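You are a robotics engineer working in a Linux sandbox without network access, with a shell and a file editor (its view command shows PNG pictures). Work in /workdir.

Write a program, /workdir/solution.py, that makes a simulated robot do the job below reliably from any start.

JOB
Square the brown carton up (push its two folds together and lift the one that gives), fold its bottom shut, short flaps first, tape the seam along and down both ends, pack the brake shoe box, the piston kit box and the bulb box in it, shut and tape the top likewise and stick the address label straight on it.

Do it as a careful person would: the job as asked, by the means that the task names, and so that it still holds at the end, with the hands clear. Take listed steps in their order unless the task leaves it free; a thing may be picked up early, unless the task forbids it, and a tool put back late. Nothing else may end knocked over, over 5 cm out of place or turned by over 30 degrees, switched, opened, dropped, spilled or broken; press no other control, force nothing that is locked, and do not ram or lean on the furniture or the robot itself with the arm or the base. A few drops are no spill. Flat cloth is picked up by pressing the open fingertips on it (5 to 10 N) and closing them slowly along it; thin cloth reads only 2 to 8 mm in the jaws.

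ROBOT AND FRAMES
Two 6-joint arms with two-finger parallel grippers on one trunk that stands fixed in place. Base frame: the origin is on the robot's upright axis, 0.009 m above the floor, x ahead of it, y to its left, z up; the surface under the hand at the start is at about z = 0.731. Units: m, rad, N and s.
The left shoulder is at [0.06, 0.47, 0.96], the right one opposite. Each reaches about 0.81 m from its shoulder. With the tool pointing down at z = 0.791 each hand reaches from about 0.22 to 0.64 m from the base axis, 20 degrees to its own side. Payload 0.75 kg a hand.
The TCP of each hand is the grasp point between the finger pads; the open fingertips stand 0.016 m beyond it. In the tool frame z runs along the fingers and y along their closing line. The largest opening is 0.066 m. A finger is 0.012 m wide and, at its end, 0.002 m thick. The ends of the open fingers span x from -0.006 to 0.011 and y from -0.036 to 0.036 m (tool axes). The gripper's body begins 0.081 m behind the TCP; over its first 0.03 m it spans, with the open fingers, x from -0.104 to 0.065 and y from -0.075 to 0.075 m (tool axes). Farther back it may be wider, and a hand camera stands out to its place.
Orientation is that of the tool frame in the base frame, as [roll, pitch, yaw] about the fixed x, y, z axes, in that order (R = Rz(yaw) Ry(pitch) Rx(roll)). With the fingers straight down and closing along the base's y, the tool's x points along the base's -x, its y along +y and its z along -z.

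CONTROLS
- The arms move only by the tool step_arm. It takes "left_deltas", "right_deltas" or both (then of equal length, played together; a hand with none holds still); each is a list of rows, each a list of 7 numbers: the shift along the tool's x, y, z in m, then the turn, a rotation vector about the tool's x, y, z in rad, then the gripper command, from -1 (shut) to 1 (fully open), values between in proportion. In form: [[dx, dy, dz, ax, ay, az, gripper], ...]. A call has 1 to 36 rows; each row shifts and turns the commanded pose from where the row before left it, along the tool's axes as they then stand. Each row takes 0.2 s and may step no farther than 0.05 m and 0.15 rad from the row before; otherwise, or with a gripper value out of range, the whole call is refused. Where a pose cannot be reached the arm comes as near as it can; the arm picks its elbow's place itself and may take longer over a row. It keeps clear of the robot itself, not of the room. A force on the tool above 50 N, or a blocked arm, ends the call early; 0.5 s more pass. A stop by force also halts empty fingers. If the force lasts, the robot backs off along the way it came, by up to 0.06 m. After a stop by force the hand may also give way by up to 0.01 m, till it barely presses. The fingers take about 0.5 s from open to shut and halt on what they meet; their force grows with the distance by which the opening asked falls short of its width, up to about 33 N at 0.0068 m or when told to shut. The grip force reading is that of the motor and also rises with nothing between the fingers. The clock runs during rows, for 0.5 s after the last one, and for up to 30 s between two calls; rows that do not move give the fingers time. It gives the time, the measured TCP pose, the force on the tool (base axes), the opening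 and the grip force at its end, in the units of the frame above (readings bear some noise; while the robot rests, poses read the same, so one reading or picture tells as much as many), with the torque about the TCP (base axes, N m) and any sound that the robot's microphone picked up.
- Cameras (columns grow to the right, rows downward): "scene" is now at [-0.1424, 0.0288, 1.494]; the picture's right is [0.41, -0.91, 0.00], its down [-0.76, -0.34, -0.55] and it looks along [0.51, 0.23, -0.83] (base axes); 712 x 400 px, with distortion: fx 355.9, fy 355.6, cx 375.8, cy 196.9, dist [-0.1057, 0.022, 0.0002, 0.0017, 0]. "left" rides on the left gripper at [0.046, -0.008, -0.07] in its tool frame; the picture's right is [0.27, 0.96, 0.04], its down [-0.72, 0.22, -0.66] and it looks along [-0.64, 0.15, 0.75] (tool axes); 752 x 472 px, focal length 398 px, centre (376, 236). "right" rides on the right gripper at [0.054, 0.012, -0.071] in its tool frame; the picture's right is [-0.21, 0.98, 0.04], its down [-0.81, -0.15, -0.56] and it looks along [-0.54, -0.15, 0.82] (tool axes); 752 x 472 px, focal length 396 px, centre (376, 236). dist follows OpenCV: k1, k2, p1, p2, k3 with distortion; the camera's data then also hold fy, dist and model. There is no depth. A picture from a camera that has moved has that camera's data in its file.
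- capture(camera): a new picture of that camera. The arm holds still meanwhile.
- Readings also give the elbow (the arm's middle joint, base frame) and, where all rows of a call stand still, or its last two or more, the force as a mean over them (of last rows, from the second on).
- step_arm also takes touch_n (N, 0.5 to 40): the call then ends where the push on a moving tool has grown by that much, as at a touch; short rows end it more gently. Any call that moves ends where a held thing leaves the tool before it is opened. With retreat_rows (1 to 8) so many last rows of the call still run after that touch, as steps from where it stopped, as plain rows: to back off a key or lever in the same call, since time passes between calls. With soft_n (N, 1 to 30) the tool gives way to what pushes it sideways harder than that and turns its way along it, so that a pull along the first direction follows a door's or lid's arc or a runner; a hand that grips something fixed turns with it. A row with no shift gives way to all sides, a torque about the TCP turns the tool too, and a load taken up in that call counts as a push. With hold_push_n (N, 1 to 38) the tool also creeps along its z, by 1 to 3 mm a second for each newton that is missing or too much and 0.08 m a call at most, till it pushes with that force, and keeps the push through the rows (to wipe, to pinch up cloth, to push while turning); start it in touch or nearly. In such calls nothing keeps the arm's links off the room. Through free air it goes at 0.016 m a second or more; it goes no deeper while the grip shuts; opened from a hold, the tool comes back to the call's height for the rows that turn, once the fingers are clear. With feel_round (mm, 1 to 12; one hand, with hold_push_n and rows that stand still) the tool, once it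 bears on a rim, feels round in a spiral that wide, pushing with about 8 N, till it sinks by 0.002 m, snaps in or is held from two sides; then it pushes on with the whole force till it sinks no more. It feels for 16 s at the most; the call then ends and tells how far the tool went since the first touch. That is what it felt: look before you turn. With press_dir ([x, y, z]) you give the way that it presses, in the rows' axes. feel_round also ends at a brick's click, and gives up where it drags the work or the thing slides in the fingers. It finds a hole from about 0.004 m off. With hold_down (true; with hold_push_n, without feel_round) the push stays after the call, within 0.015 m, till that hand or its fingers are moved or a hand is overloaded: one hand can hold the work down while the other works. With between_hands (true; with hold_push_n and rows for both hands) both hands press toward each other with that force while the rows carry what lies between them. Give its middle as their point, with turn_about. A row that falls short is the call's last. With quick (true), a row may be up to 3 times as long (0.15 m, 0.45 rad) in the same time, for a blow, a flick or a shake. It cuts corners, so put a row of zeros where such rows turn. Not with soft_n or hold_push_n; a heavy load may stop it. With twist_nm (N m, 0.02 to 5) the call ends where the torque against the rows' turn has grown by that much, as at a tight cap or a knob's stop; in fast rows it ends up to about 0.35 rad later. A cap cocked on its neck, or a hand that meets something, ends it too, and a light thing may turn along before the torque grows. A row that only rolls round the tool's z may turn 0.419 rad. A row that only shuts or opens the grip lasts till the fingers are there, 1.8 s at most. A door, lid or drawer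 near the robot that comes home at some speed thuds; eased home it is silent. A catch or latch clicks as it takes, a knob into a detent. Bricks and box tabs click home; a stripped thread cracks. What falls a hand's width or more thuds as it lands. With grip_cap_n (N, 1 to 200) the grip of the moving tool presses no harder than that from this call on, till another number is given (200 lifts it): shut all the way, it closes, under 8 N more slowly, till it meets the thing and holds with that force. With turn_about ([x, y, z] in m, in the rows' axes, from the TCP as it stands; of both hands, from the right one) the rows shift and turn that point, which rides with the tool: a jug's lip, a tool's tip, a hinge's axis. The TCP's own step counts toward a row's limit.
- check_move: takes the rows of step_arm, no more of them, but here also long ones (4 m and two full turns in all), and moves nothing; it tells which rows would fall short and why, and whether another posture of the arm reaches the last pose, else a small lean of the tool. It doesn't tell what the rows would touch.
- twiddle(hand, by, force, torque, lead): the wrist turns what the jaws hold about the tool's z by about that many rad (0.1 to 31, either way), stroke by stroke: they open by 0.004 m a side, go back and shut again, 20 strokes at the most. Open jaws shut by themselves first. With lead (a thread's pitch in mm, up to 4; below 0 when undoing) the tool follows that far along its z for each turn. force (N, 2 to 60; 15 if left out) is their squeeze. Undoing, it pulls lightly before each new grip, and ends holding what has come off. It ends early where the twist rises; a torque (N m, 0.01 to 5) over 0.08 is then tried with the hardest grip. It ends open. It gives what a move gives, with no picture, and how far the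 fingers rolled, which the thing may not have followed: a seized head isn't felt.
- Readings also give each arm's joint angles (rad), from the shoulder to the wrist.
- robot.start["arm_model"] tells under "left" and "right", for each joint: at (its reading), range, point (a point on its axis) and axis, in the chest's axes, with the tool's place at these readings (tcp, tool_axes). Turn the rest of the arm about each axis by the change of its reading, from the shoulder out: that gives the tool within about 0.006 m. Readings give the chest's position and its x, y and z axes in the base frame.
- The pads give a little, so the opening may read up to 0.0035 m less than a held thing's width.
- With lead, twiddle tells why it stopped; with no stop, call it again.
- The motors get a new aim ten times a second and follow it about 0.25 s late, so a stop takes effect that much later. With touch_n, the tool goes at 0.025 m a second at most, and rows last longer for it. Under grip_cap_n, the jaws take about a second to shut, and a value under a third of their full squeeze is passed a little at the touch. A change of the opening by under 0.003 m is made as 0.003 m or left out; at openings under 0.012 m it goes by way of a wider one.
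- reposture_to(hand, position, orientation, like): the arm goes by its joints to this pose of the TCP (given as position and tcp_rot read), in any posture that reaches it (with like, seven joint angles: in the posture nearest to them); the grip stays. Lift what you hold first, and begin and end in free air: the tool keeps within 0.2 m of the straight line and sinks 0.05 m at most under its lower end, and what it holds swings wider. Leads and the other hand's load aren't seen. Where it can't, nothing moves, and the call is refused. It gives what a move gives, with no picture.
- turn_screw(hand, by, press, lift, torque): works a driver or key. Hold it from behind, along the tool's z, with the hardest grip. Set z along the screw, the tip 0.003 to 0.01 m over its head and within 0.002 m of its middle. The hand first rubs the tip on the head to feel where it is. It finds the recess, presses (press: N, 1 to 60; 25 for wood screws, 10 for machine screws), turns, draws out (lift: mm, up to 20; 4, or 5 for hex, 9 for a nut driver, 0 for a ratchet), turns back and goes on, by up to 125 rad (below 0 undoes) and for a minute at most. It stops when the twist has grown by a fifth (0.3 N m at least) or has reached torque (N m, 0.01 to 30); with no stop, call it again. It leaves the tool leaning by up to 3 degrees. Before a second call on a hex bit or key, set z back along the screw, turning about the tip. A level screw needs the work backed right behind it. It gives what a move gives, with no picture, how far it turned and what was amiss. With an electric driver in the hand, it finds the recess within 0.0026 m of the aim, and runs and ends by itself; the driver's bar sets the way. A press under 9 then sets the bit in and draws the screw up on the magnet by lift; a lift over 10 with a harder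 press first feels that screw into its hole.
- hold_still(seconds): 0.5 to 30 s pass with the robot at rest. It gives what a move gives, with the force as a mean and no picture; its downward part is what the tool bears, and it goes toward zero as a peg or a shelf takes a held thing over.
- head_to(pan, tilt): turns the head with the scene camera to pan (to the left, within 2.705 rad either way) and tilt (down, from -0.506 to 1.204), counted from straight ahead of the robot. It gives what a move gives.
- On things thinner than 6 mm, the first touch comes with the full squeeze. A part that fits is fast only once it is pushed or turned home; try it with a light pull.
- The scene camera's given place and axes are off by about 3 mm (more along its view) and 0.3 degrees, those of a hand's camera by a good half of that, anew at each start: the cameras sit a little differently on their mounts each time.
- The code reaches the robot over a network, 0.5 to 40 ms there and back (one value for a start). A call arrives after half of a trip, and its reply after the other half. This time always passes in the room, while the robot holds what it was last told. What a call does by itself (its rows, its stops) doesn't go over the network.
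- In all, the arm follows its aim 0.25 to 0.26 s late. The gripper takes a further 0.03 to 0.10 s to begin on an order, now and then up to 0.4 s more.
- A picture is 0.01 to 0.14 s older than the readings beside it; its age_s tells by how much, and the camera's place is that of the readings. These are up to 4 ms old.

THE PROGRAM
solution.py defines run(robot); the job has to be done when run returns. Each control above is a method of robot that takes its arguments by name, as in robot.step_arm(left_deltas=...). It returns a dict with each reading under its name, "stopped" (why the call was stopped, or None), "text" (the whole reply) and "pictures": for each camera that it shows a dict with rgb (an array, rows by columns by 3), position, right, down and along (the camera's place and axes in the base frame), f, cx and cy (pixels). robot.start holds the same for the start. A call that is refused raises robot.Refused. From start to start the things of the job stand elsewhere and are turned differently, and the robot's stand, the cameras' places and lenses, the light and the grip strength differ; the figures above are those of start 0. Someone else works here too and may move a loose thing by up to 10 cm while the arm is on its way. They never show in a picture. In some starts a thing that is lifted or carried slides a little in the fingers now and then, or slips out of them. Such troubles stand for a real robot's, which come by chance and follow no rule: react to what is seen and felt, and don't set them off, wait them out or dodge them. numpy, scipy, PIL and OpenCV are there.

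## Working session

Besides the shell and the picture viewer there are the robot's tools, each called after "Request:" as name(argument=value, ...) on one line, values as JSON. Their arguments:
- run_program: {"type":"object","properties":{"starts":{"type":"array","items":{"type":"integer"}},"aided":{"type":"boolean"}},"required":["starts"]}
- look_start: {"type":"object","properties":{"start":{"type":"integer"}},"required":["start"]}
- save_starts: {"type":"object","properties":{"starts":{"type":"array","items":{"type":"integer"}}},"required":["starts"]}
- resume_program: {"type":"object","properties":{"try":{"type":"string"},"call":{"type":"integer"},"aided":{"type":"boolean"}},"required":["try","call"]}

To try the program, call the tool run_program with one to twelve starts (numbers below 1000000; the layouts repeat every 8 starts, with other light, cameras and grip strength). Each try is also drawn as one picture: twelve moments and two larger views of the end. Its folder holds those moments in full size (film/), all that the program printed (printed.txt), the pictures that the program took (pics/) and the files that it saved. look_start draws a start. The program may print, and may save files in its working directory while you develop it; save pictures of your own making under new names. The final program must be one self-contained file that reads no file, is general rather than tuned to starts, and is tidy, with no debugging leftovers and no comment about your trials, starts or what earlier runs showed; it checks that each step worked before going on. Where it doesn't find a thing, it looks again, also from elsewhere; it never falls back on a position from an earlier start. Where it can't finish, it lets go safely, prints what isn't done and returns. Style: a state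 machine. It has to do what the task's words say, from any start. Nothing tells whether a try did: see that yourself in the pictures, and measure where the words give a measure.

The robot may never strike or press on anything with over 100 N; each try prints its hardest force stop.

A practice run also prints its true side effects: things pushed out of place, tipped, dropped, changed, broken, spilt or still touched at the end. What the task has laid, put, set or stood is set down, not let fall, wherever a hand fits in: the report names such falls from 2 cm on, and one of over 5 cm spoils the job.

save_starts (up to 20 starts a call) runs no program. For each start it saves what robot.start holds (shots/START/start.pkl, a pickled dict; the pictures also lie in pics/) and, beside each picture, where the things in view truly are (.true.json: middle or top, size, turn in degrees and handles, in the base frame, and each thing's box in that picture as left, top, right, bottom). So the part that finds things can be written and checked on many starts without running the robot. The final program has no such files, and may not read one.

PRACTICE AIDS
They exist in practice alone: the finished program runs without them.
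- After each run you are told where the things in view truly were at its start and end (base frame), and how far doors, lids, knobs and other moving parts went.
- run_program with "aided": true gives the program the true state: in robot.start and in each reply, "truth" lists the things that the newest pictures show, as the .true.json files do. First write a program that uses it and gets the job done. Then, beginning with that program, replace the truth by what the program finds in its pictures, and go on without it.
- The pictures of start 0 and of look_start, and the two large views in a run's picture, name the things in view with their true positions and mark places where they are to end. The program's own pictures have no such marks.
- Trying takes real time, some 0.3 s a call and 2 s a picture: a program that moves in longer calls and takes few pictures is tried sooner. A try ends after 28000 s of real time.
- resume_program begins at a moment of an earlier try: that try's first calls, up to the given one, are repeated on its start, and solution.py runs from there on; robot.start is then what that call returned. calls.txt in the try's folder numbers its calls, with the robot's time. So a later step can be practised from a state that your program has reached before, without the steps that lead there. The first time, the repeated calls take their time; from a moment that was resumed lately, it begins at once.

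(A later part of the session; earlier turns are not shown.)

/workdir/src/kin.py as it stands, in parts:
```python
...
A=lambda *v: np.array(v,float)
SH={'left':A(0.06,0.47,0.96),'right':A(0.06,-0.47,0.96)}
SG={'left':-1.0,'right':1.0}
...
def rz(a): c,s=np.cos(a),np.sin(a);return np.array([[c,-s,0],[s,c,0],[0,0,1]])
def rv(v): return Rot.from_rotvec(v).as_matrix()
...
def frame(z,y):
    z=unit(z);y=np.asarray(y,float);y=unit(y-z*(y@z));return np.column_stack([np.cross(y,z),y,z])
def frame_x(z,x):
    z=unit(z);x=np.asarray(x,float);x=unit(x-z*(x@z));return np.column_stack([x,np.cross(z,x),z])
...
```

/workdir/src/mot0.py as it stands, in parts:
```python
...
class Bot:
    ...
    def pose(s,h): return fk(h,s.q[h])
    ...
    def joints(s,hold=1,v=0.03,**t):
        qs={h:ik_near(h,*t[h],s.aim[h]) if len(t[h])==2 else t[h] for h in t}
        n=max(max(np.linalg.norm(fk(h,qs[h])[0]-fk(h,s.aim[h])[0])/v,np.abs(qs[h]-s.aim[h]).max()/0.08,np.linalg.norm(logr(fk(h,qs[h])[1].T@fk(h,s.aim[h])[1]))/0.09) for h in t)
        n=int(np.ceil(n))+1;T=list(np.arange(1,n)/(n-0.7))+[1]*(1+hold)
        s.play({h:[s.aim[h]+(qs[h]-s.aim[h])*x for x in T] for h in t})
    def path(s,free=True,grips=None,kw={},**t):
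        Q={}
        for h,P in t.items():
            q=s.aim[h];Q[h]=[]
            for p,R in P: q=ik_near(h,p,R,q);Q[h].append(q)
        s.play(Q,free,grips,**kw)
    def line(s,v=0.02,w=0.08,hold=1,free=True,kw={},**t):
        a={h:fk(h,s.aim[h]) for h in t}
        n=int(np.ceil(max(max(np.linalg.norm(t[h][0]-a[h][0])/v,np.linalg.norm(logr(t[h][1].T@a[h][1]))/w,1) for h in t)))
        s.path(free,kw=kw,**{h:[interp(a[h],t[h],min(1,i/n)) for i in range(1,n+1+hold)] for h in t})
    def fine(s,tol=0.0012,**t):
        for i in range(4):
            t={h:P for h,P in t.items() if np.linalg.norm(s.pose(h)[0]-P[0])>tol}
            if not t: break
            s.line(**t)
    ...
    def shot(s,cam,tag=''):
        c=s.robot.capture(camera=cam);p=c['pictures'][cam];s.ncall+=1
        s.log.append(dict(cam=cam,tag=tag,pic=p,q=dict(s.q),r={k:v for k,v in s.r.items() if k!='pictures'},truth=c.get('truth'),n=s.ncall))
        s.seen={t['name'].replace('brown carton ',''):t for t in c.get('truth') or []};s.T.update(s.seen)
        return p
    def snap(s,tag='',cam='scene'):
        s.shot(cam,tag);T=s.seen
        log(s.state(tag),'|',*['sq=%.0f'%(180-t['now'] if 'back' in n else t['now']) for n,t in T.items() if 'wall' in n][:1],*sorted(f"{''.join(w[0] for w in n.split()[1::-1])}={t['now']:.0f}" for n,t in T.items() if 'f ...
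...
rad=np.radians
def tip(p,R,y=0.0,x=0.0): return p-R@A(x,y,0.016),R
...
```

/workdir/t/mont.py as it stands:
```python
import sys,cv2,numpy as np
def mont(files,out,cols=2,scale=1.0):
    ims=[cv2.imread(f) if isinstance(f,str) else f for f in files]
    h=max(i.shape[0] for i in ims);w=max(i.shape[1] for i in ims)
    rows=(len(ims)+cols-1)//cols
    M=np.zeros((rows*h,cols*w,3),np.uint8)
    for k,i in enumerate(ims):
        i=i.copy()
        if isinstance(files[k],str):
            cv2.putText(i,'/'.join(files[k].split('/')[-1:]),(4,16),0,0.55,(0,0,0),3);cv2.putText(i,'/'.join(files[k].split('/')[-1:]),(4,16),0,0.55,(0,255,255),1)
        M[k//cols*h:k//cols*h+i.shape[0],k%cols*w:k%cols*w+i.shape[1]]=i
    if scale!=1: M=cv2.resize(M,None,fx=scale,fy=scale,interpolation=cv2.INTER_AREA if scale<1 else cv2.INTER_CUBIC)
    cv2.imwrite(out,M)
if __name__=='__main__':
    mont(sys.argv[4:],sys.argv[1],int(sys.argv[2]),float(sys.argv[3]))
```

View /workdir/t/a.png

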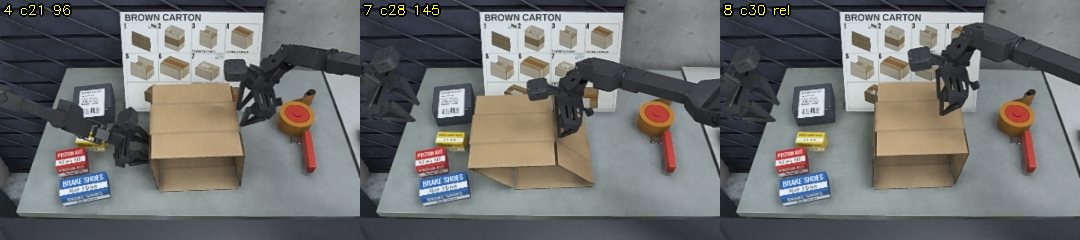

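```bash
cd /workdir
cat >> src/mot0.py <<'E'
def clamp(c,yaw,roll,t,d):
    u=rz(rad(yaw))[:,0];e=rv(u*rad(roll))@Z;t=rad(t);out={}
    for h in SH:
        n=-SG[h]*u;out[h]=tip(c-n*(0.114+d),frame_x(n*np.cos(t)-e*np.sin(t),-e*np.cos(t)-n*np.sin(t)),x=0.004-0.007*np.clip(t/0.1,-1,1))
    return out
def sweep(b,f,n,free=False,hold=1):
    P=[f(min(1,i/n)) for i in range(1,n+1+hold)];b.path(free,**{h:[p[h] for p in P] for h in P[0]})
def mix(a,c,s): return [x+(y-x)*s for x,y in zip(a,c)]
E
cat > exp/f2.py <<'E'
START=3
WATCH=['left wall','right wall']
def main(b):
    b.g['left']=b.g['right']=0.6;zt=0.7327
    c=A(0.4445,-0.0275,zt+0.079);W=A(0.38,-0.07,zt)
    b.joints(**clamp(c+Z*0.12,-88,25,35,0.05));b.line(**clamp(c,-88,25,35,0.025));b.fine(**clamp(c,-88,25,35,0.02),tol=0.003);b.snap('pre')
    S=[(c,-88,25,35,0.02),(c,-88,25,35,-0.012),(c+A(-0.03,0,0.095),-88,25,35,-0.012),(W+Z*0.174,-70,-65,35,-0.012),(W+Z*0.1265,-70,-65,35,-0.012),(W+Z*0.1265,-70,-65,35,0.03)]
    for a,e,n in zip(S,S[1:],(6,8,20,8,8)): sweep(b,lambda s:clamp(*mix(a,e,s)),n);b.snap()
E
./mk exp/f2.py; python3 t/dry.py 024 8
```

```text
call 2 right limit/jump 6 [ 0.334   0.6074  2.0028  1.7896  0.8677 -3.0853]
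call 2 right limit/jump 7 [ 0.334   0.6074  2.0028  1.7896  0.8677 -3.0853]
call 3 right limit/jump 0 [ 0.3417  0.552   2.0235  1.8008  0.8457 -3.085 ]
call 3 right limit/jump 1 [ 0.3417  0.552   2.0235  1.8008  0.8457 -3.085 ]
call 4 right limit/jump 0 [ 0.3412  0.6119  1.9958  1.8011  0.8617 -3.0853]
call 4 right limit/jump 1 [ 0.3412  0.6119  1.9958  1.8011  0.8617 -3.0853]
call 5 right limit/jump 0 [ 0.3422  0.552   2.0235  1.8008  0.8458 -3.0849]
call 5 right limit/jump 1 [ 0.3422  0.552   2.0235  1.8008  0.8458 -3.0849]
call 6 right limit/jump 0 [ 0.34    0.6119  1.9958  1.8011  0.8617 -3.0853]
call 6 right limit/jump 1 [ 0.34    0.6119  1.9958  1.8011  0.8617 -3.0853]
n else t['now']) for n,t in T.items() if 'wall' in n][:1],*sorted(f"{''.join(w[0] for w in n.split()[1::-1])}={t['now']:.0f}" for n,t in T.items() if 'flap' in n and abs(t['now'])>1),*[f"{n[:3]}{T[n]['centre']}{T[n]['yaw']:.0f}/{T[n]['tilt']}".replace(' ','') for n in WATCH if n in T]);s.goal={}
                                                                                                                                                                                                                                                                                   ~~~~^^^^^^^
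KeyError: 'yaw'

dry done 7
```

Request:
resume_program(try="024_start3", call=30, aided=true)

```text
start 3: the program ran to its end; ended at 58 s after 5 calls; force stops 0; side effects: none; picture: runs/025_start3/film.png
truly, at the start (base frame, m): brown carton middle [0.428, 0.043, 0.735], turned -87.0 degrees; brake shoe box middle [0.302, 0.265, 0.755], turned -77.0 degrees; brown carton inside top [0.383, 0.041, 0.811], turned -87.0 degrees; piston kit box middle [0.388, 0.317, 0.757], turned -77.0 degrees; bulb box middle [0.465, 0.276, 0.753], turned -92.0 degrees; address label middle [0.573, 0.283, 0.808], turned -82.0 degrees; label feeder middle [0.598, 0.287, 0.77], turned -82.0 degrees; brown carton left bottom flap middle [0.341, 0.074, 0.741], turned to 0.0 degrees (shut 90.0, open 0.0); brown carton front bottom flap middle [0.339, 0.038, 0.735], turned to 0.0 degrees (shut 90.0, open 0.0); brown carton back bottom flap middle [0.348, -0.111, 0.744], turned to 0.0 degrees (shut 90.0, open 0.0); brown carton left wall middle [0.426, 0.078, 0.741], turned to 2.0 degrees (shut 90.0, open 0.0); brown carton back wall middle [0.436, -0.106, 0.744], turned to 178.0 degrees (shut 90.0, open 0.0); brown carton left top flap middle [0.511, 0.083, 0.741], turned to 0.0 degrees (shut 90.0, open 0.0); brown carton front top flap middle [0.517, 0.048, 0.735], turned to 0.0 degrees (shut 90.0, open 0.0); brown carton back top flap middle [0.525, -0.101, 0.744], turned to 0.0 degrees (shut 90.0, open 0.0)
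truly, at the end (base frame, m): brown carton middle [0.444, -0.018, 0.735], turned -88.0 degrees; brake shoe box middle [0.302, 0.265, 0.755], turned -77.0 degrees; piston kit box middle [0.388, 0.317, 0.757], turned -77.0 degrees; bulb box middle [0.465, 0.276, 0.753], turned -92.0 degrees; address label middle [0.573, 0.283, 0.808], turned -82.0 degrees; brown carton left wall middle [0.44, 0.084, 0.811], turned to 83.0 degrees (shut 90.0, open 0.0); brown carton right wall middle [0.449, -0.139, 0.811], turned to 83.0 degrees (shut 90.0, open 0.0); brown carton right bottom flap middle [0.364, -0.143, 0.811], turned to 0.1 degrees (shut 90.0, open 0.0); brown carton left bottom flap middle [0.355, 0.081, 0.811], turned to 0.0 degrees (shut 90.0, open 0.0); brown carton left top flap middle [0.525, 0.088, 0.811], turned to 0.0 degrees (shut 90.0, open 0.0); brown carton right top flap middle [0.534, -0.136, 0.811], turned to 0.0 degrees (shut 90.0, open 0.0); brown carton back wall middle [0.445, -0.037, 0.887], turned to 97.0 degrees (shut 90.0, open 0.0); brown carton back bottom flap middle [0.356, -0.04, 0.887], turned to 0.1 degrees (shut 90.0, open 0.0); brown carton front bottom flap middle [0.356, -0.022, 0.735], turned to 0.3 degrees (shut 90.0, open 0.0); brown carton back top flap middle [0.534, -0.033, 0.887], turned to 0.0 degrees (shut 90.0, open 0.0); brown carton front top flap middle [0.533, -0.015, 0.735], turned to 0.0 degrees (shut 90.0, open 0.0)
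truly, parts that move: brown carton left bottom flap turns from 90 (shut) to 0 (open) degrees: 0 at the start, 0 to 0 on the way, 0 at the end; brown carton front bottom flap turns from 90 (shut) to 0 (open) degrees: 0 at the start, 0 to 0.3 on the way, 0.3 at the end; brown carton back bottom flap turns from 90 (shut) to 0 (open) degrees: 0 at the start, 0 to 0.1 on the way, 0.1 at the end; brown carton left wall turns from 90 (shut) to 0 (open) degrees: 2 at the start, 2 to 135 on the way, 83 at the end; brown carton back wall turns from 90 (shut) to 0 (open) degrees: 178 at the start, 45 to 178 on the way, 97 at the end; brown carton left top flap turns from 90 (shut) to 0 (open) degrees: 0 at the start, 0 to 0 on the way, 0 at the end; brown carton front top flap turns from 90 (shut) to 0 (open) degrees: 0 at the start, 0 to 0.1 on the way, 0 at the end; brown carton back top flap turns from 90 (shut) to 0 (open) degrees: 0 at the start, 0 to 0 on the way, 0 at the end
n else t['now']) for n,t in T.items() if 'wall' in n][:1],*sorted(f"{''.join(w[0] for w in n.split()[1::-1])}={t['now']:.0f}" for n,t in T.items() if 'flap' in n and abs(t['now'])>1),*[f"{n[:3]}{T[n]['centre']}{T[n]['yaw']:.0f}/{T[n]['tilt']}".replace(' ','') for n in WATCH if n in T]);s.goal={}
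                                                                                                                                                                                                                                                                                   ~~~~^^^^^^^
KeyError: 'yaw'
```

```bash
cd /workdir && python3 t/v.py -l -c 190,40,360,240 -n 3 -i 1,3,5
```

```text
   note ['right hand out of reach, approached as far as the arm can: row 1 (row 1: joint 6 at its end (1 is at the shoulder); short by 0.014 m and 0.017 rad)']
Traceback (most recent call last):
  File "/workdir/t/v.py", line 11, in <module>
    if a.i: L=eval(f'L[{a.i}]') if ':' in a.i else [L[int(i)] for i in a.i.split(',')]
                                                    ~^^^^^^^^
IndexError: list index out of range
```

View /workdir/t/a.png

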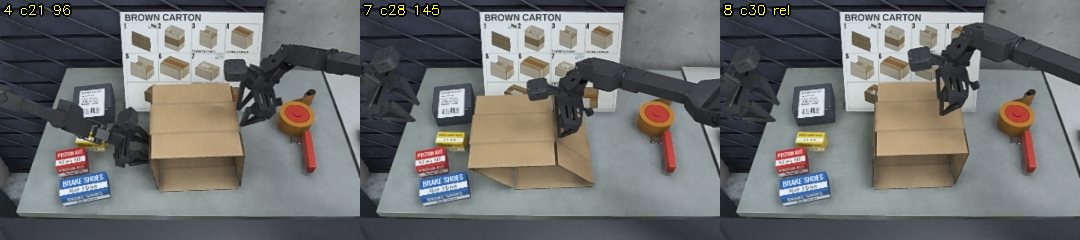

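```bash
cd /workdir && sed -i "s/{T\[n\]\['yaw'\]:.0f}\/{T\[n\]\['tilt'\]}/{T[n].get('yaw','')}\/{T[n].get('tilt','')}/" src/mot0.py && cat > exp/f2.py <<'E'
START=3
WATCH=['left wall','right wall','brown carton']
def main(b):
    b.g['left']=b.g['right']=0.6;zt=0.7327
    c=A(0.4445,-0.03,zt+0.079+0.03);W=A(0.38,-0.07,zt)+rz(rad(20))[:,0]*0.03
    b.joints(**clamp(c+Z*0.15,-88,225,-40,0.08));b.line(**clamp(c,-88,225,-40,0.025));b.snap('pre')
    S=[(c,-88,225,-40,0.02),(c,-88,225,-40,-0.012),(c+A(-0.03,0,0.095),-88,225,-40,-0.012),(W+Z*0.174,-70,135,-40,-0.012),(W+Z*0.1265,-70,135,-40,-0.012),(W+Z*0.1265,-70,135,-40,0.03)]
    for a,e,n in zip(S,S[1:],(6,8,20,8,8)): sweep(b,lambda s:clamp(*mix(a,e,s)),n);b.snap()
E
./mk exp/f2.py; python3 t/dry.py 024 8
```

```text
dry done 13
```

Request:
resume_program(try="024_start3", call=30, aided=true)

```text
start 3: the program ran to its end; ended at 73 s after 13 calls; force stops 1, the hardest at 52 N; side effects: pa carton back is still touched; picture: runs/026_start3/film.png
truly, at the start (base frame, m): brown carton middle [0.428, 0.043, 0.735], turned -87.0 degrees; brake shoe box middle [0.302, 0.265, 0.755], turned -77.0 degrees; brown carton inside top [0.383, 0.041, 0.811], turned -87.0 degrees; piston kit box middle [0.388, 0.317, 0.757], turned -77.0 degrees; bulb box middle [0.465, 0.276, 0.753], turned -92.0 degrees; address label middle [0.573, 0.283, 0.808], turned -82.0 degrees; label feeder middle [0.598, 0.287, 0.77], turned -82.0 degrees; brown carton left bottom flap middle [0.341, 0.074, 0.741], turned to 0.0 degrees (shut 90.0, open 0.0); brown carton front bottom flap middle [0.339, 0.038, 0.735], turned to 0.0 degrees (shut 90.0, open 0.0); brown carton back bottom flap middle [0.348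, -0.111, 0.744], turned to 0.0 degrees (shut 90.0, open 0.0); brown carton left wall middle [0.426, 0.078, 0.741], turned to 2.0 degrees (shut 90.0, open 0.0); brown carton back wall middle [0.436, -0.106, 0.744], turned to 178.0 degrees (shut 90.0, open 0.0); brown carton left top flap middle [0.511, 0.083, 0.741], turned to 0.0 degrees (shut 90.0, open 0.0); brown carton front top flap middle [0.517, 0.048, 0.735], turned to 0.0 degrees (shut 90.0, open 0.0); brown carton back top flap middle [0.525, -0.101, 0.744], turned to 0.0 degrees (shut 90.0, open 0.0)
truly, at the end (base frame, m): brown carton middle [0.432, -0.009, 0.748], turned -92.0 degrees; brake shoe box middle [0.302, 0.265, 0.755], turned -77.0 degrees; piston kit box middle [0.388, 0.317, 0.757], turned -77.0 degrees; bulb box middle [0.465, 0.276, 0.753], turned -92.0 degrees; address label middle [0.573, 0.283, 0.808], turned -82.0 degrees; brown carton right wall middle [0.422, -0.134, 0.832], turned to 74.0 degrees (shut 90.0, open 0.0); brown carton right top flap middle [0.506, -0.137, 0.838], turned to -0.0 degrees (shut 90.0, open 0.0); brown carton left bottom flap middle [0.346, 0.091, 0.808], turned to -0.0 degrees (shut 90.0, open 0.0); brown carton back bottom flap middle [0.332, -0.034, 0.892], turned to 0.1 degrees (shut 90.0, open 0.0); brown carton left wall middle [0.431, 0.088, 0.814], turned to 74.0 degrees (shut 90.0, open 0.0); brown carton back wall middle [0.42, -0.037, 0.898], turned to 106.1 degrees (shut 90.0, open 0.0); brown carton right bottom flap middle [0.337, -0.131, 0.826], turned to 0.1 degrees (shut 90.0, open 0.0); brown carton left top flap middle [0.515, 0.085, 0.82], turned to 0.0 degrees (shut 90.0, open 0.0); red tape gun middle [0.512, -0.348, 0.762], turned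 -6.0 degrees; brown carton back top flap middle [0.509, -0.04, 0.905], turned to 0.1 degrees (shut 90.0, open 0.0); brown carton front bottom flap middle [0.343, -0.006, 0.744], turned to 4.0 degrees (shut 90.0, open 0.0)
truly, parts that move: brown carton left bottom flap turns from 90 (shut) to 0 (open) degrees: 0 at the start, 0 to 0 on the way, -0 at the end; brown carton front bottom flap turns from 90 (shut) to 0 (open) degrees: 0 at the start, 0 to 4 on the way, 4 at the end; brown carton back bottom flap turns from 90 (shut) to 0 (open) degrees: 0 at the start, 0 to 0.1 on the way, 0.1 at the end; brown carton left wall turns from 90 (shut) to 0 (open) degrees: 2 at the start, 2 to 83 on the way, 74 at the end; brown carton back wall turns from 90 (shut) to 0 (open) degrees: 178 at the start, 97 to 178 on the way, 106.1 at the end; brown carton left top flap turns from 90 (shut) to 0 (open) degrees: 0 at the start, 0 to 0 on the way, 0 at the end; brown carton front top flap turns from 90 (shut) to 0 (open) degrees: 0 at the start, 0 to 0.6 on the way, 0.6 at the end; brown carton back top flap turns from 90 (shut) to 0 (open) degrees: 0 at the start, 0 to 0.1 on the way, 0.1 at the end
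```

```bash
cd /workdir && python3 t/v.py -l -c 190,40,360,240 -n 3 -i 1,3,5
```

```text
3 pre l(438,129,845) e(0,1,2) F(-6,5,4) w53 r(449,-191,844) e(0,-3,1) F(-6,-3,5) w53 | sq=83 lef[0.44,0.084,0.811]/ rig[0.449,-0.139,0.811]/ bro[0.444,-0.018,0.735]-88.0/0
5  l(442,95,840) e(3,4,-3) F(-7,7,3) w53 r(451,-154,842) e(4,-2,-1) F(-6,-5,4) w53 | sq=66 lef[0.441,0.077,0.811]/ rig[0.471,-0.135,0.876]/ bro[0.455,-0.021,0.767]-82.0/17
7  l(409,91,934) e(0,0,-4) F(7,-6,-5) w53 r(418,-151,936) e(1,0,-2) F(7,3,-6) w53 | sq=78 lef[0.437,0.084,0.81]/ bro[0.432,-0.013,0.735]-93.0/0
9  l(375,55,914) e(8,0,6) F(-3,5,6) w53 r(455,-175,914) e(4,-1,6) F(-14,-7,7) w52 | sq=75 lef[0.435,0.08,0.809]/ rig[0.424,-0.143,0.809]/ bro[0.43,-0.012,0.735]-93.0/0
STOP stopped in row 9 (right hand): the force on the tool passed its limit at 52 N (the readings are from after the stop); the commanded pose is now the measured one
11  l(376,47,910) e(8,-8,49) F(-1,-1,4) w52 r(459,-187,909) e(9,-14,48) F(3,-3,6) w51 | sq=71 lef[0.435,0.075,0.808]/ rig[0.426,-0.148,0.807]/ bro[0.431,-0.012,0.735]-92.0/1
13  l(362,78,912) e(8,-16,52) F(6,-12,29) w50 r(467,-209,861) e(2,4,1) F(-8,-1,2) w53 | sq=74 bf=4 lef[0.431,0.088,0.814]/ bro[0.432,-0.009,0.748]-92.0/6
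```

View /workdir/t/a.png

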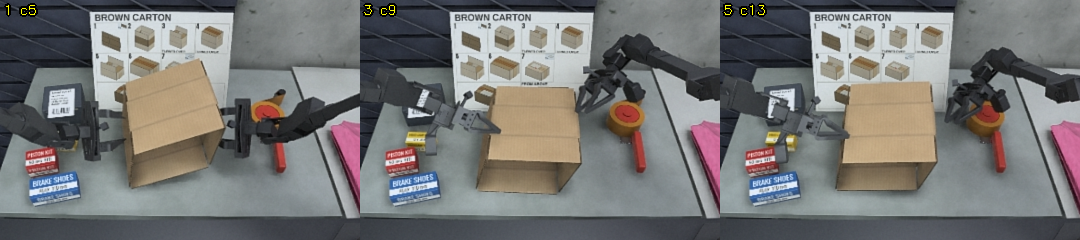

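```bash
cd /workdir && cat > exp/f2.py <<'E'
START=3
WATCH=['left wall','right wall','brown carton']
def main(b):
    b.g['left']=b.g['right']=0.3;zt=0.7327
    c=A(0.4445-0.012,-0.03,zt+0.079+0.03);W=A(0.38,-0.07,zt+0.012)+rz(rad(20))[:,0]*0.03
    def C(*a):
        P=clamp(*a);e=rv(rz(rad(a[1]))[:,0]*rad(a[2]))@Z;P['right']=(P['right'][0]+e*0.003,P['right'][1]);return P
    b.joints(**C(c+Z*0.15,-88,0,35,0.08));b.line(**C(c,-88,0,35,0.025));b.line(**C(c,-88,0,35,0.008));b.snap('pre')
    for d in (0.002,-0.001,-0.004,-0.007,-0.01):
        b.line(**C(c,-88,0,35,d),v=0.003,free=False);b.snap(str(d))
    S=[(c,-88,0,35,-0.01),(c+A(-0.03,0,0.095),-88,0,35,-0.01),(W+Z*0.174,-70,-90,10,-0.01),(W+Z*0.1265,-70,-90,10,-0.01),(W+Z*0.1265,-70,-90,10,0.02)]
    for a,e,n in zip(S,S[1:],(8,20,8,8)):
        sweep(b,lambda s:C(*mix(a,e,s)),n);b.snap()
        if b.T['back wall']['centre'][2]<0.95 and a is S[0]: break
E
./mk exp/f2.py; python3 t/dry.py 024 8
```

```text
dry done 16
```

Request:
resume_program(try="024_start3", call=30, aided=true)

```text
start 3: the program ran to its end; ended at 64 s after 16 calls; force stops 0; side effects: none; picture: runs/027_start3/film.png
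truly, at the start (base frame, m): brown carton middle [0.428, 0.043, 0.735], turned -87.0 degrees; brake shoe box middle [0.302, 0.265, 0.755], turned -77.0 degrees; brown carton inside top [0.383, 0.041, 0.811], turned -87.0 degrees; piston kit box middle [0.388, 0.317, 0.757], turned -77.0 degrees; bulb box middle [0.465, 0.276, 0.753], turned -92.0 degrees; address label middle [0.573, 0.283, 0.808], turned -82.0 degrees; label feeder middle [0.598, 0.287, 0.77], turned -82.0 degrees; brown carton left bottom flap middle [0.341, 0.074, 0.741], turned to 0.0 degrees (shut 90.0, open 0.0); brown carton front bottom flap middle [0.339, 0.038, 0.735], turned to 0.0 degrees (shut 90.0, open 0.0); brown carton back bottom flap middle [0.348, -0.111, 0.744], turned to 0.0 degrees (shut 90.0, open 0.0); brown carton left wall middle [0.426, 0.078, 0.741], turned to 2.0 degrees (shut 90.0, open 0.0); brown carton back wall middle [0.436, -0.106, 0.744], turned to 178.0 degrees (shut 90.0, open 0.0); brown carton left top flap middle [0.511, 0.083, 0.741], turned to 0.0 degrees (shut 90.0, open 0.0); brown carton front top flap middle [0.517, 0.048, 0.735], turned to 0.0 degrees (shut 90.0, open 0.0); brown carton back top flap middle [0.525, -0.101, 0.744], turned to 0.0 degrees (shut 90.0, open 0.0)
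truly, at the end (base frame, m): brown carton middle [0.441, -0.013, 0.735], turned -89.0 degrees; brake shoe box middle [0.302, 0.265, 0.755], turned -77.0 degrees; piston kit box middle [0.388, 0.317, 0.757], turned -77.0 degrees; bulb box middle [0.465, 0.276, 0.753], turned -92.0 degrees; address label middle [0.573, 0.283, 0.808], turned -82.0 degrees; brown carton back wall middle [0.442, -0.048, 0.884], turned to 103.6 degrees (shut 90.0, open 0.0); brown carton back bottom flap middle [0.353, -0.05, 0.884], turned to 0.1 degrees (shut 90.0, open 0.0); brown carton left bottom flap middle [0.354, 0.079, 0.81], turned to 0.0 degrees (shut 90.0, open 0.0); brown carton left wall middle [0.439, 0.082, 0.81], turned to 76.4 degrees (shut 90.0, open 0.0); brown carton right wall middle [0.444, -0.142, 0.809], turned to 76.4 degrees (shut 90.0, open 0.0); brown carton right bottom flap middle [0.36, -0.144, 0.809], turned to 0.1 degrees (shut 90.0, open 0.0); brown carton back top flap middle [0.531, -0.045, 0.884], turned to 0.1 degrees (shut 90.0, open 0.0); brown carton left top flap middle [0.524, 0.084, 0.81], turned to 0.0 degrees (shut 90.0, open 0.0); brown carton right top flap middle [0.529, -0.14, 0.809], turned to 0.0 degrees (shut 90.0, open 0.0); brown carton front bottom flap middle [0.352, -0.015, 0.735], turned to 0.3 degrees (shut 90.0, open 0.0); brown carton front top flap middle [0.53, -0.01, 0.735], turned to 0.0 degrees (shut 90.0, open 0.0)
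truly, parts that move: brown carton left bottom flap turns from 90 (shut) to 0 (open) degrees: 0 at the start, 0 to 0 on the way, 0 at the end; brown carton front bottom flap turns from 90 (shut) to 0 (open) degrees: 0 at the start, 0 to 0.3 on the way, 0.3 at the end; brown carton back bottom flap turns from 90 (shut) to 0 (open) degrees: 0 at the start, 0 to 0.1 on the way, 0.1 at the end; brown carton left wall turns from 90 (shut) to 0 (open) degrees: 2 at the start, 2 to 83.1 on the way, 76.4 at the end; brown carton back wall turns from 90 (shut) to 0 (open) degrees: 178 at the start, 96.9 to 178 on the way, 103.6 at the end; brown carton left top flap turns from 90 (shut) to 0 (open) degrees: 0 at the start, 0 to 0 on the way, 0 at the end; brown carton front top flap turns from 90 (shut) to 0 (open) degrees: 0 at the start, 0 to 0 on the way, 0 at the end; brown carton back top flap turns from 90 (shut) to 0 (open) degrees: 0 at the start, 0 to 0.1 on the way, 0.1 at the end
```

```bash
cd /workdir && python3 t/v.py -l -c 190,20,360,240 -n 3 -i=-4,-3,-1
```

```text
4 pre l(429,108,847) e(1,2,-1) F(-8,5,2) w43 r(437,-166,852) e(0,1,1) F(-8,-3,3) w43 | sq=83 lef[0.44,0.084,0.811]/ rig[0.449,-0.139,0.811]/ bro[0.444,-0.018,0.735]-88.0/0
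6 0.002 l(428,101,848) e(0,0,0) F(-7,5,3) w43 r(438,-160,852) e(1,1,0) F(-8,-4,2) w43 | sq=83 lef[0.44,0.084,0.811]/ rig[0.449,-0.139,0.811]/ bro[0.444,-0.018,0.735]-88.0/0
8 -0.001 l(428,97,848) e(0,0,-1) F(-7,6,2) w43 r(439,-158,851) e(2,-1,0) F(-8,-4,3) w43 | sq=83 lef[0.44,0.084,0.811]/ rig[0.449,-0.139,0.811]/ bro[0.444,-0.018,0.735]-88.0/0
10 -0.004 l(429,96,848) e(1,1,0) F(-7,7,3) w43 r(440,-158,850) e(4,-3,-2) F(-7,-7,2) w43 | sq=83 lef[0.44,0.084,0.811]/ rig[0.449,-0.139,0.811]/ bro[0.444,-0.018,0.735]-88.0/0
12 -0.007 l(429,92,848) e(1,1,0) F(-6,8,3) w43 r(438,-154,849) e(2,-2,-2) F(-8,-6,3) w43 | sq=72 lef[0.44,0.082,0.811]/ rig[0.448,-0.139,0.844]/ bro[0.444,-0.017,0.752]-88.0/9
14 -0.01 l(429,90,848) e(0,1,-1) F(-7,6,3) w43 r(439,-151,851) e(3,-2,-1) F(-8,-6,3) w43 | sq=66 lef[0.44,0.08,0.81]/ rig[0.448,-0.139,0.857]/ bro[0.444,-0.015,0.758]-88.0/12
16  l(397,89,941) e(-1,0,-3) F(8,-4,-3) w43 r(408,-150,942) e(2,-1,-5) F(9,3,-3) w43 | sq=76 lef[0.439,0.082,0.81]/ rig[0.444,-0.142,0.809]/ bro[0.441,-0.013,0.735]-89.0/0
```

View /workdir/t/a.png

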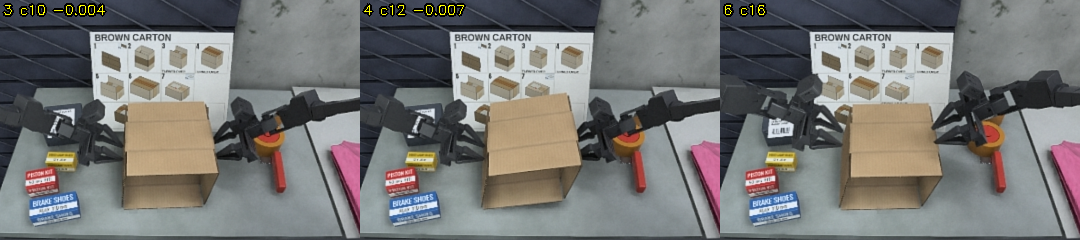

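```bash
cd /workdir && cat > exp/f3.py <<'E'
START=3
WATCH=['brown carton']
def main(b):
    b.g['left']=b.g['right']=0.3;zt=0.7327;u=rz(rad(-89))[:,0]
    b.line(left=(A(0.4,0.3,1.0),b.pose('left')[1]));b.snap()
    t=rad(30)
    for name,g,R,x in (('vert open',0.3,frame_x(-Z,u),0.004),('vert shut',-1,frame_x(-Z,u),0.004),('-x corner',0.3,frame_x(-Z*np.cos(t)+A(1,0,0)*np.sin(t),A(1,0,0)),-0.002),('+x corner',0.3,frame_x(-Z*np.cos(t)-u*np.sin(t),u),0.01),('y edge',-1,frame(-Z*np.cos(t)-u*np.sin(t),-u),0.004)):
        if name=='-x corner': R=frame_x(-Z*np.cos(t)-u*np.sin(t),-u)
        b.g['right']=g;p=A(*b.T['back wall']['centre'])+u*0.05+Z*0.002
        b.joints(right=tip(p+Z*0.05,R,x=x));b.line(right=tip(p+Z*0.01,R,x=x),v=0.01)
        b.line(right=tip(p-Z*0.006,R,x=x),v=0.003,free=False,hold=5);b.snap(name)
        b.line(right=tip(p-Z*0.003-u*0.03,R,x=x),v=0.005,free=False,hold=5);b.snap(' drag')
        b.line(right=tip(p+Z*0.05-u*0.03,R,x=x),v=0.01);b.shot('scene')
E
./mk exp/f3.py; python3 t/dry.py 027 6;tail -1 runs/027*/calls.txt
```

```text
dry done 44
46 64.4 s capture
```

Request:
resume_program(try="027_start3", call=46, aided=true)

```text
start 3: the program ran to its end; ended at 143 s after 44 calls; force stops 0; side effects: none; picture: runs/028_start3/film.png
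truly, at the start (base frame, m): brown carton middle [0.428, 0.043, 0.735], turned -87.0 degrees; brake shoe box middle [0.302, 0.265, 0.755], turned -77.0 degrees; brown carton inside top [0.383, 0.041, 0.811], turned -87.0 degrees; piston kit box middle [0.388, 0.317, 0.757], turned -77.0 degrees; bulb box middle [0.465, 0.276, 0.753], turned -92.0 degrees; address label middle [0.573, 0.283, 0.808], turned -82.0 degrees; label feeder middle [0.598, 0.287, 0.77], turned -82.0 degrees; brown carton left bottom flap middle [0.341, 0.074, 0.741], turned to 0.0 degrees (shut 90.0, open 0.0); brown carton front bottom flap middle [0.339, 0.038, 0.735], turned to 0.0 degrees (shut 90.0, open 0.0); brown carton back bottom flap middle [0.348, -0.111, 0.744], turned to 0.0 degrees (shut 90.0, open 0.0); brown carton left wall middle [0.426, 0.078, 0.741], turned to 2.0 degrees (shut 90.0, open 0.0); brown carton back wall middle [0.436, -0.106, 0.744], turned to 178.0 degrees (shut 90.0, open 0.0); brown carton left top flap middle [0.511, 0.083, 0.741], turned to 0.0 degrees (shut 90.0, open 0.0); brown carton front top flap middle [0.517, 0.048, 0.735], turned to 0.0 degrees (shut 90.0, open 0.0); brown carton back top flap middle [0.525, -0.101, 0.744], turned to 0.0 degrees (shut 90.0, open 0.0)
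truly, at the end (base frame, m): brown carton middle [0.441, -0.012, 0.735], turned -89.0 degrees; brake shoe box middle [0.302, 0.265, 0.755], turned -77.0 degrees; piston kit box middle [0.388, 0.317, 0.757], turned -77.0 degrees; bulb box middle [0.465, 0.276, 0.753], turned -92.0 degrees; address label middle [0.573, 0.283, 0.808], turned -82.0 degrees; brown carton back wall middle [0.442, -0.031, 0.887], turned to 97.0 degrees (shut 90.0, open 0.0); brown carton back bottom flap middle [0.353, -0.033, 0.887], turned to 0.1 degrees (shut 90.0, open 0.0); brown carton back top flap middle [0.531, -0.028, 0.887], turned to 0.1 degrees (shut 90.0, open 0.0); brown carton right wall middle [0.445, -0.133, 0.811], turned to 83.0 degrees (shut 90.0, open 0.0); brown carton right bottom flap middle [0.36, -0.135, 0.811], turned to 0.1 degrees (shut 90.0, open 0.0); brown carton right top flap middle [0.529, -0.131, 0.811], turned to 0.0 degrees (shut 90.0, open 0.0); brown carton left wall middle [0.439, 0.09, 0.811], turned to 83.0 degrees (shut 90.0, open 0.0); brown carton left bottom flap middle [0.354, 0.088, 0.811], turned to 0.0 degrees (shut 90.0, open 0.0); brown carton left top flap middle [0.524, 0.093, 0.811], turned to 0.0 degrees (shut 90.0, open 0.0); brown carton front bottom flap middle [0.353, -0.015, 0.735], turned to 0.3 degrees (shut 90.0, open 0.0); brown carton front top flap middle [0.53, -0.01, 0.735], turned to 0.0 degrees (shut 90.0, open 0.0)
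truly, parts that move: brown carton left bottom flap turns from 90 (shut) to 0 (open) degrees: 0 at the start, 0 to 0 on the way, 0 at the end; brown carton front bottom flap turns from 90 (shut) to 0 (open) degrees: 0 at the start, 0 to 0.3 on the way, 0.3 at the end; brown carton back bottom flap turns from 90 (shut) to 0 (open) degrees: 0 at the start, 0 to 0.1 on the way, 0.1 at the end; brown carton left wall turns from 90 (shut) to 0 (open) degrees: 2 at the start, 2 to 94.7 on the way, 83 at the end; brown carton back wall turns from 90 (shut) to 0 (open) degrees: 178 at the start, 85.3 to 178 on the way, 97 at the end; brown carton left top flap turns from 90 (shut) to 0 (open) degrees: 0 at the start, 0 to 0 on the way, 0 at the end; brown carton front top flap turns from 90 (shut) to 0 (open) degrees: 0 at the start, 0 to 0 on the way, 0 at the end; brown carton back top flap turns from 90 (shut) to 0 (open) degrees: 0 at the start, 0 to 0.1 on the way, 0.1 at the end
```

```bash
cd /workdir && cat runs/028*/log.txt
```

```text
2  l(395,300,1007) e(-5,0,7) F(-1,-1,-6) w43 | sq=76 bro[0.441,-0.013,0.735]-89.0/0
6 vert open r(443,-94,901) e(0,0,5) F(6,5,16) w43 | sq=76 bro[0.441,-0.013,0.735]-89.0/0
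8  drag r(442,-63,907) e(0,1,8) F(-12,-13,2) w43 | sq=88 bro[0.441,-0.013,0.735]-89.0/0
14 vert shut r(442,-75,906) e(-1,2,7) F(3,3,4) w0 | sq=83 bro[0.441,-0.013,0.735]-89.0/0
16  drag r(441,-45,912) e(-1,2,10) F(-13,-15,-2) w0 | sq=83 bro[0.441,-0.013,0.735]-89.0/0
23 -x corner r(443,-86,904) e(0,1,6) F(0,1,9) w43 | sq=84 bro[0.441,-0.013,0.735]-89.0/0
25  drag r(442,-57,905) e(0,0,4) F(-9,-7,3) w43 | sq=95 bro[0.441,-0.013,0.735]-89.0/0
32 +x corner r(444,-78,908) e(1,2,6) F(0,1,6) w43 | sq=83 bro[0.441,-0.012,0.735]-89.0/0
34  drag r(443,-49,908) e(0,1,3) F(-8,-9,2) w43 | sq=95 bro[0.441,-0.012,0.735]-89.0/0
40 y edge r(448,-88,903) e(1,1,7) F(1,0,9) w0 | sq=84 bro[0.441,-0.012,0.735]-89.0/0
42  drag r(447,-60,904) e(1,-1,4) F(-9,-8,2) w0 | sq=94 bro[0.441,-0.012,0.735]-89.0/0
```

```bash
cd /workdir && cat > exp/f3.py <<'E'
START=3
WATCH=['brown carton']
def main(b):
    b.g['left']=b.g['right']=0.3;zt=0.7327;u=rz(rad(-89))[:,0];t=rad(25)
    o=A(0.441,-0.012,zt+0.004)+u*0.05
    for name,g,R,x in (('-x corner',0.3,frame_x(-Z*np.cos(t)-u*np.sin(t),-u),-0.002),):
        b.g['right']=g;P=lambda th,dz:tip(o+0.15*(u*np.cos(rad(th))+Z*np.sin(rad(th)))+Z*(0.004+dz),R,x=x)
        b.joints(right=P(83,0.05));b.line(right=P(83,0.01),v=0.01);b.line(right=P(83,-0.008),v=0.003,free=False)
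        for th in (90,100,105,110,115,120):
            b.line(right=P(th,-0.008),v=0.004,free=False,hold=5);b.snap(name+str(th))
        b.line(right=P(100,0.05),v=0.01)
    b.snap();c=(A(*b.T['left wall']['centre'])+b.T['right wall']['centre'])/2+Z*0.03;WATCH[:]=['left wall','right wall']
    def C(*a):
        P=clamp(*a);P['right']=(P['right'][0]+Z*0.012,P['right'][1]);return P
    b.joints(**C(c+Z*0.15,-89,0,15,0.08));b.line(**C(c,-89,0,15,0.025));b.line(**C(c,-89,0,15,0.008));b.snap('pre')
    for d in (-0.001,-0.004,-0.006,-0.008,-0.01,-0.012):
        b.line(**C(c,-89,0,15,d),v=0.003,free=False);b.snap(str(d))
    b.line(**C(c+Z*0.05,-89,0,15,d),v=0.006,free=False);b.snap('lift');b.shot('left');b.shot('right')
E
./mk exp/f3.py; python3 t/dry.py 028 14;tail -1 runs/028*/calls.txt
```

```text
Traceback (most recent call last):
  File "/workdir/solution.py", line 195, in run
    try: main(b)
         ~~~~^^^
  File "/workdir/solution.py", line 224, in main
    b.snap();c=(A(*b.T['left wall']['centre'])+b.T['right wall']['centre'])/2+Z*0.03;WATCH[:]=['left wall','right wall']
                                               ~~~^^^^^^^^^^^^^^
KeyError: 'right wall'

dry done 17
90 143.3 s capture
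```

Request:
resume_program(try="028_start3", call=90, aided=true)

```text
start 3: the program ran to its end; ended at 196 s after 38 calls; force stops 0; side effects: pa carton right is still touched; pa carton left is still touched; picture: runs/029_start3/film.png
truly, at the start (base frame, m): brown carton middle [0.428, 0.043, 0.735], turned -87.0 degrees; brake shoe box middle [0.302, 0.265, 0.755], turned -77.0 degrees; brown carton inside top [0.383, 0.041, 0.811], turned -87.0 degrees; piston kit box middle [0.388, 0.317, 0.757], turned -77.0 degrees; bulb box middle [0.465, 0.276, 0.753], turned -92.0 degrees; address label middle [0.573, 0.283, 0.808], turned -82.0 degrees; label feeder middle [0.598, 0.287, 0.77], turned -82.0 degrees; brown carton left bottom flap middle [0.341, 0.074, 0.741], turned to 0.0 degrees (shut 90.0, open 0.0); brown carton front bottom flap middle [0.339, 0.038, 0.735], turned to 0.0 degrees (shut 90.0, open 0.0); brown carton back bottom flap middle [0.348, -0.111, 0.744], turned to 0.0 degrees (shut 90.0, open 0.0); brown carton left wall middle [0.426, 0.078, 0.741], turned to 2.0 degrees (shut 90.0, open 0.0); brown carton back wall middle [0.436, -0.106, 0.744], turned to 178.0 degrees (shut 90.0, open 0.0); brown carton left top flap middle [0.511, 0.083, 0.741], turned to 0.0 degrees (shut 90.0, open 0.0); brown carton front top flap middle [0.517, 0.048, 0.735], turned to 0.0 degrees (shut 90.0, open 0.0); brown carton back top flap middle [0.525, -0.101, 0.744], turned to 0.0 degrees (shut 90.0, open 0.0)
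truly, at the end (base frame, m): brown carton middle [0.447, -0.045, 0.78], turned -89.0 degrees; brake shoe box middle [0.302, 0.265, 0.755], turned -77.0 degrees; piston kit box middle [0.388, 0.317, 0.757], turned -77.0 degrees; bulb box middle [0.465, 0.276, 0.753], turned -92.0 degrees; address label middle [0.573, 0.283, 0.808], turned -82.0 degrees; brown carton left wall middle [0.445, 0.083, 0.855], turned to 102.9 degrees (shut 90.0, open 0.0); brown carton right wall middle [0.448, -0.141, 0.854], turned to 102.9 degrees (shut 90.0, open 0.0); brown carton right bottom flap middle [0.364, -0.142, 0.855], turned to 0.1 degrees (shut 90.0, open 0.0); brown carton left bottom flap middle [0.36, 0.082, 0.856], turned to 0.0 degrees (shut 90.0, open 0.0); brown carton left top flap middle [0.53, 0.084, 0.855], turned to 0.0 degrees (shut 90.0, open 0.0); brown carton right top flap middle [0.533, -0.14, 0.854], turned to 0.0 degrees (shut 90.0, open 0.0); brown carton back wall middle [0.447, -0.013, 0.93], turned to 77.2 degrees (shut 90.0, open 0.0); brown carton back bottom flap middle [0.358, -0.014, 0.93], turned to 0.1 degrees (shut 90.0, open 0.0); brown carton back top flap middle [0.536, -0.012, 0.929], turned to 0.1 degrees (shut 90.0, open 0.0); brown carton front bottom flap middle [0.358, -0.046, 0.781], turned to 0.4 degrees (shut 90.0, open 0.0); red tape gun middle [0.512, -0.348, 0.762], turned -6.0 degrees
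truly, parts that move: brown carton left bottom flap turns from 90 (shut) to 0 (open) degrees: 0 at the start, 0 to 0 on the way, 0 at the end; brown carton front bottom flap turns from 90 (shut) to 0 (open) degrees: 0 at the start, 0 to 0.4 on the way, 0.4 at the end; brown carton back bottom flap turns from 90 (shut) to 0 (open) degrees: 0 at the start, 0 to 0.1 on the way, 0.1 at the end; brown carton left wall turns from 90 (shut) to 0 (open) degrees: 2 at the start, 2 to 120.9 on the way, 102.9 at the end; brown carton back wall turns from 90 (shut) to 0 (open) degrees: 178 at the start, 59.1 to 178 on the way, 77.2 at the end; brown carton left top flap turns from 90 (shut) to 0 (open) degrees: 0 at the start, 0 to 0 on the way, 0 at the end; brown carton front top flap turns from 90 (shut) to 0 (open) degrees: 0 at the start, 0 to 0 on the way, 0 at the end; brown carton back top flap turns from 90 (shut) to 0 (open) degrees: 0 at the start, 0 to 0.1 on the way, 0.1 at the end
```

```bash
cd /workdir && cat runs/029*/log.txt
```

```text
5 -x corner90 r(442,-66,905) e(0,1,7) F(-9,-8,5) w44 | sq=90 bro[0.441,-0.012,0.735]-88.0/0
7 -x corner100 r(441,-40,903) e(0,1,7) F(-10,-8,3) w43 | sq=100 bro[0.441,-0.012,0.735]-88.0/0
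9 -x corner105 r(441,-26,900) e(0,3,7) F(-10,-7,4) w43 | sq=106 bro[0.442,-0.012,0.735]-88.0/0
11 -x corner110 r(441,-14,896) e(0,2,7) F(-10,-8,4) w43 | sq=111 bro[0.442,-0.012,0.735]-88.0/0
13 -x corner115 r(441,-1,891) e(0,3,7) F(-10,-8,4) w43 | sq=116 bro[0.442,-0.013,0.735]-88.0/0
15 -x corner120 r(440,11,885) e(0,2,7) F(-9,-8,4) w43 | sq=121 bro[0.442,-0.013,0.735]-88.0/0
17  r(440,-40,945) e(-1,1,-9) F(11,11,-1) w43 | sq=83 bro[0.442,-0.013,0.735]-88.0/0
22 pre l(441,116,841) e(1,0,-2) F(-7,4,4) w43 r(445,-160,855) e(1,0,0) F(-6,-2,4) w43 | sq=83 lef[0.439,0.09,0.811]/ rig[0.445,-0.133,0.811]/
24 -0.001 l(440,108,842) e(0,1,-1) F(-6,3,3) w43 r(445,-151,854) e(0,-1,0) F(-7,-4,5) w43 | sq=85 lef[0.439,0.092,0.811]/ rig[0.445,-0.131,0.811]/
26 -0.004 l(441,107,843) e(2,2,0) F(-9,8,5) w43 r(445,-151,854) e(1,-4,0) F(-9,-10,7) w44 | sq=85 lef[0.44,0.093,0.812]/ rig[0.445,-0.131,0.811]/
28 -0.006 l(443,107,843) e(3,5,1) F(-11,13,7) w43 r(446,-151,854) e(2,-6,0) F(-10,-11,7) w44 | sq=85 lef[0.442,0.093,0.812]/ rig[0.446,-0.131,0.811]/
30 -0.008 l(444,107,843) e(4,6,1) F(-11,16,8) w43 r(446,-151,854) e(2,-8,0) F(-11,-16,8) w44 | sq=85 lef[0.442,0.093,0.812]/ rig[0.446,-0.131,0.811]/
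32 -0.01 l(444,107,843) e(4,8,1) F(-14,20,9) w43 r(447,-151,854) e(3,-9,0) F(-12,-20,10) w44 | sq=85 lef[0.442,0.093,0.812]/ rig[0.446,-0.131,0.811]/
34 -0.012 l(446,108,843) e(6,11,1) F(-13,24,8) w44 r(449,-151,853) e(4,-11,-1) F(-11,-22,9) w44 | sq=85 lef[0.444,0.093,0.812]/ rig[0.449,-0.131,0.811]/
36 lift l(446,107,885) e(6,10,-8) F(9,7,-6) w43 r(447,-149,896) e(3,-10,-8) F(8,-9,-7) w43 | sq=103 lef[0.445,0.083,0.855]/ rig[0.448,-0.141,0.854]/
```

```bash
cd /workdir
sed -i 's/,0,35,/,0,15,/g; s/e\*0.003/e*0.005/; s/for d in (0.002,-0.001,-0.004,-0.007,-0.01)/for d in (-0.008,)/; s/,-0.01)/,-0.008)/g' exp/f2.py; ./mk exp/f2.py; python3 t/dry.py 024 8
```

```text
dry done 8
```

Request:
resume_program(try="024_start3", call=30, aided=true)

```text
start 3: the program ran to its end; ended at 71 s after 14 calls; force stops 0; side effects: none; picture: runs/030_start3/film.png
truly, at the start (base frame, m): brown carton middle [0.428, 0.043, 0.735], turned -87.0 degrees; brake shoe box middle [0.302, 0.265, 0.755], turned -77.0 degrees; brown carton inside top [0.383, 0.041, 0.811], turned -87.0 degrees; piston kit box middle [0.388, 0.317, 0.757], turned -77.0 degrees; bulb box middle [0.465, 0.276, 0.753], turned -92.0 degrees; address label middle [0.573, 0.283, 0.808], turned -82.0 degrees; label feeder middle [0.598, 0.287, 0.77], turned -82.0 degrees; brown carton left bottom flap middle [0.341, 0.074, 0.741], turned to 0.0 degrees (shut 90.0, open 0.0); brown carton front bottom flap middle [0.339, 0.038, 0.735], turned to 0.0 degrees (shut 90.0, open 0.0); brown carton back bottom flap middle [0.348, -0.111, 0.744], turned to 0.0 degrees (shut 90.0, open 0.0); brown carton left wall middle [0.426, 0.078, 0.741], turned to 2.0 degrees (shut 90.0,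 open 0.0); brown carton back wall middle [0.436, -0.106, 0.744], turned to 178.0 degrees (shut 90.0, open 0.0); brown carton left top flap middle [0.511, 0.083, 0.741], turned to 0.0 degrees (shut 90.0, open 0.0); brown carton front top flap middle [0.517, 0.048, 0.735], turned to 0.0 degrees (shut 90.0, open 0.0); brown carton back top flap middle [0.525, -0.101, 0.744], turned to 0.0 degrees (shut 90.0, open 0.0)
truly, at the end (base frame, m): brown carton middle [0.302, -0.1, 0.859], turned -70.0 degrees; brake shoe box middle [0.302, 0.265, 0.755], turned -77.0 degrees; brown carton inside top [0.374, -0.074, 0.904], turned -70.0 degrees; piston kit box middle [0.388, 0.317, 0.757], turned -77.0 degrees; bulb box middle [0.465, 0.276, 0.753], turned -92.0 degrees; address label middle [0.573, 0.283, 0.808], turned -82.0 degrees; brown carton right wall middle [0.412, -0.179, 0.859], turned to 90.0 degrees (shut 90.0, open 0.0); brown carton left wall middle [0.337, 0.031, 0.859], turned to 90.0 degrees (shut 90.0, open 0.0); brown carton right bottom flap middle [0.412, -0.179, 0.944], turned to 0.1 degrees (shut 90.0, open 0.0); brown carton left bottom flap middle [0.337, 0.031, 0.944], turned to 0.0 degrees (shut 90.0, open 0.0); brown carton right top flap middle [0.412, -0.179, 0.774], turned to 0.0 degrees (shut 90.0, open 0.0); brown carton left top flap middle [0.337, 0.031, 0.774], turned to 0.0 degrees (shut 90.0, open 0.0); brown carton back wall middle [0.447, -0.048, 0.859], turned to 90.0 degrees (shut 90.0, open 0.0); brown carton back bottom flap middle [0.447, -0.048, 0.948], turned to 0.1 degrees (shut 90.0, open 0.0); brown carton back top flap middle [0.446, -0.048, 0.771], turned to 1.6 degrees (shut 90.0, open 0.0); brown carton front bottom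 flap middle [0.302, -0.1, 0.948], turned to 0.3 degrees (shut 90.0, open 0.0)
truly, parts that move: brown carton left bottom flap turns from 90 (shut) to 0 (open) degrees: 0 at the start, 0 to 0 on the way, 0 at the end; brown carton front bottom flap turns from 90 (shut) to 0 (open) degrees: 0 at the start, 0 to 0.3 on the way, 0.3 at the end; brown carton back bottom flap turns from 90 (shut) to 0 (open) degrees: 0 at the start, 0 to 0.1 on the way, 0.1 at the end; brown carton left wall turns from 90 (shut) to 0 (open) degrees: 2 at the start, 2 to 92.1 on the way, 90 at the end; brown carton back wall turns from 90 (shut) to 0 (open) degrees: 178 at the start, 87.9 to 178 on the way, 90 at the end; brown carton left top flap turns from 90 (shut) to 0 (open) degrees: 0 at the start, 0 to 0 on the way, 0 at the end; brown carton front top flap turns from 90 (shut) to 0 (open) degrees: 0 at the start, 0 to 0.1 on the way, 0.1 at the end; brown carton back top flap turns from 90 (shut) to 0 (open) degrees: 0 at the start, 0 to 5.1 on the way, 1.6 at the end
```

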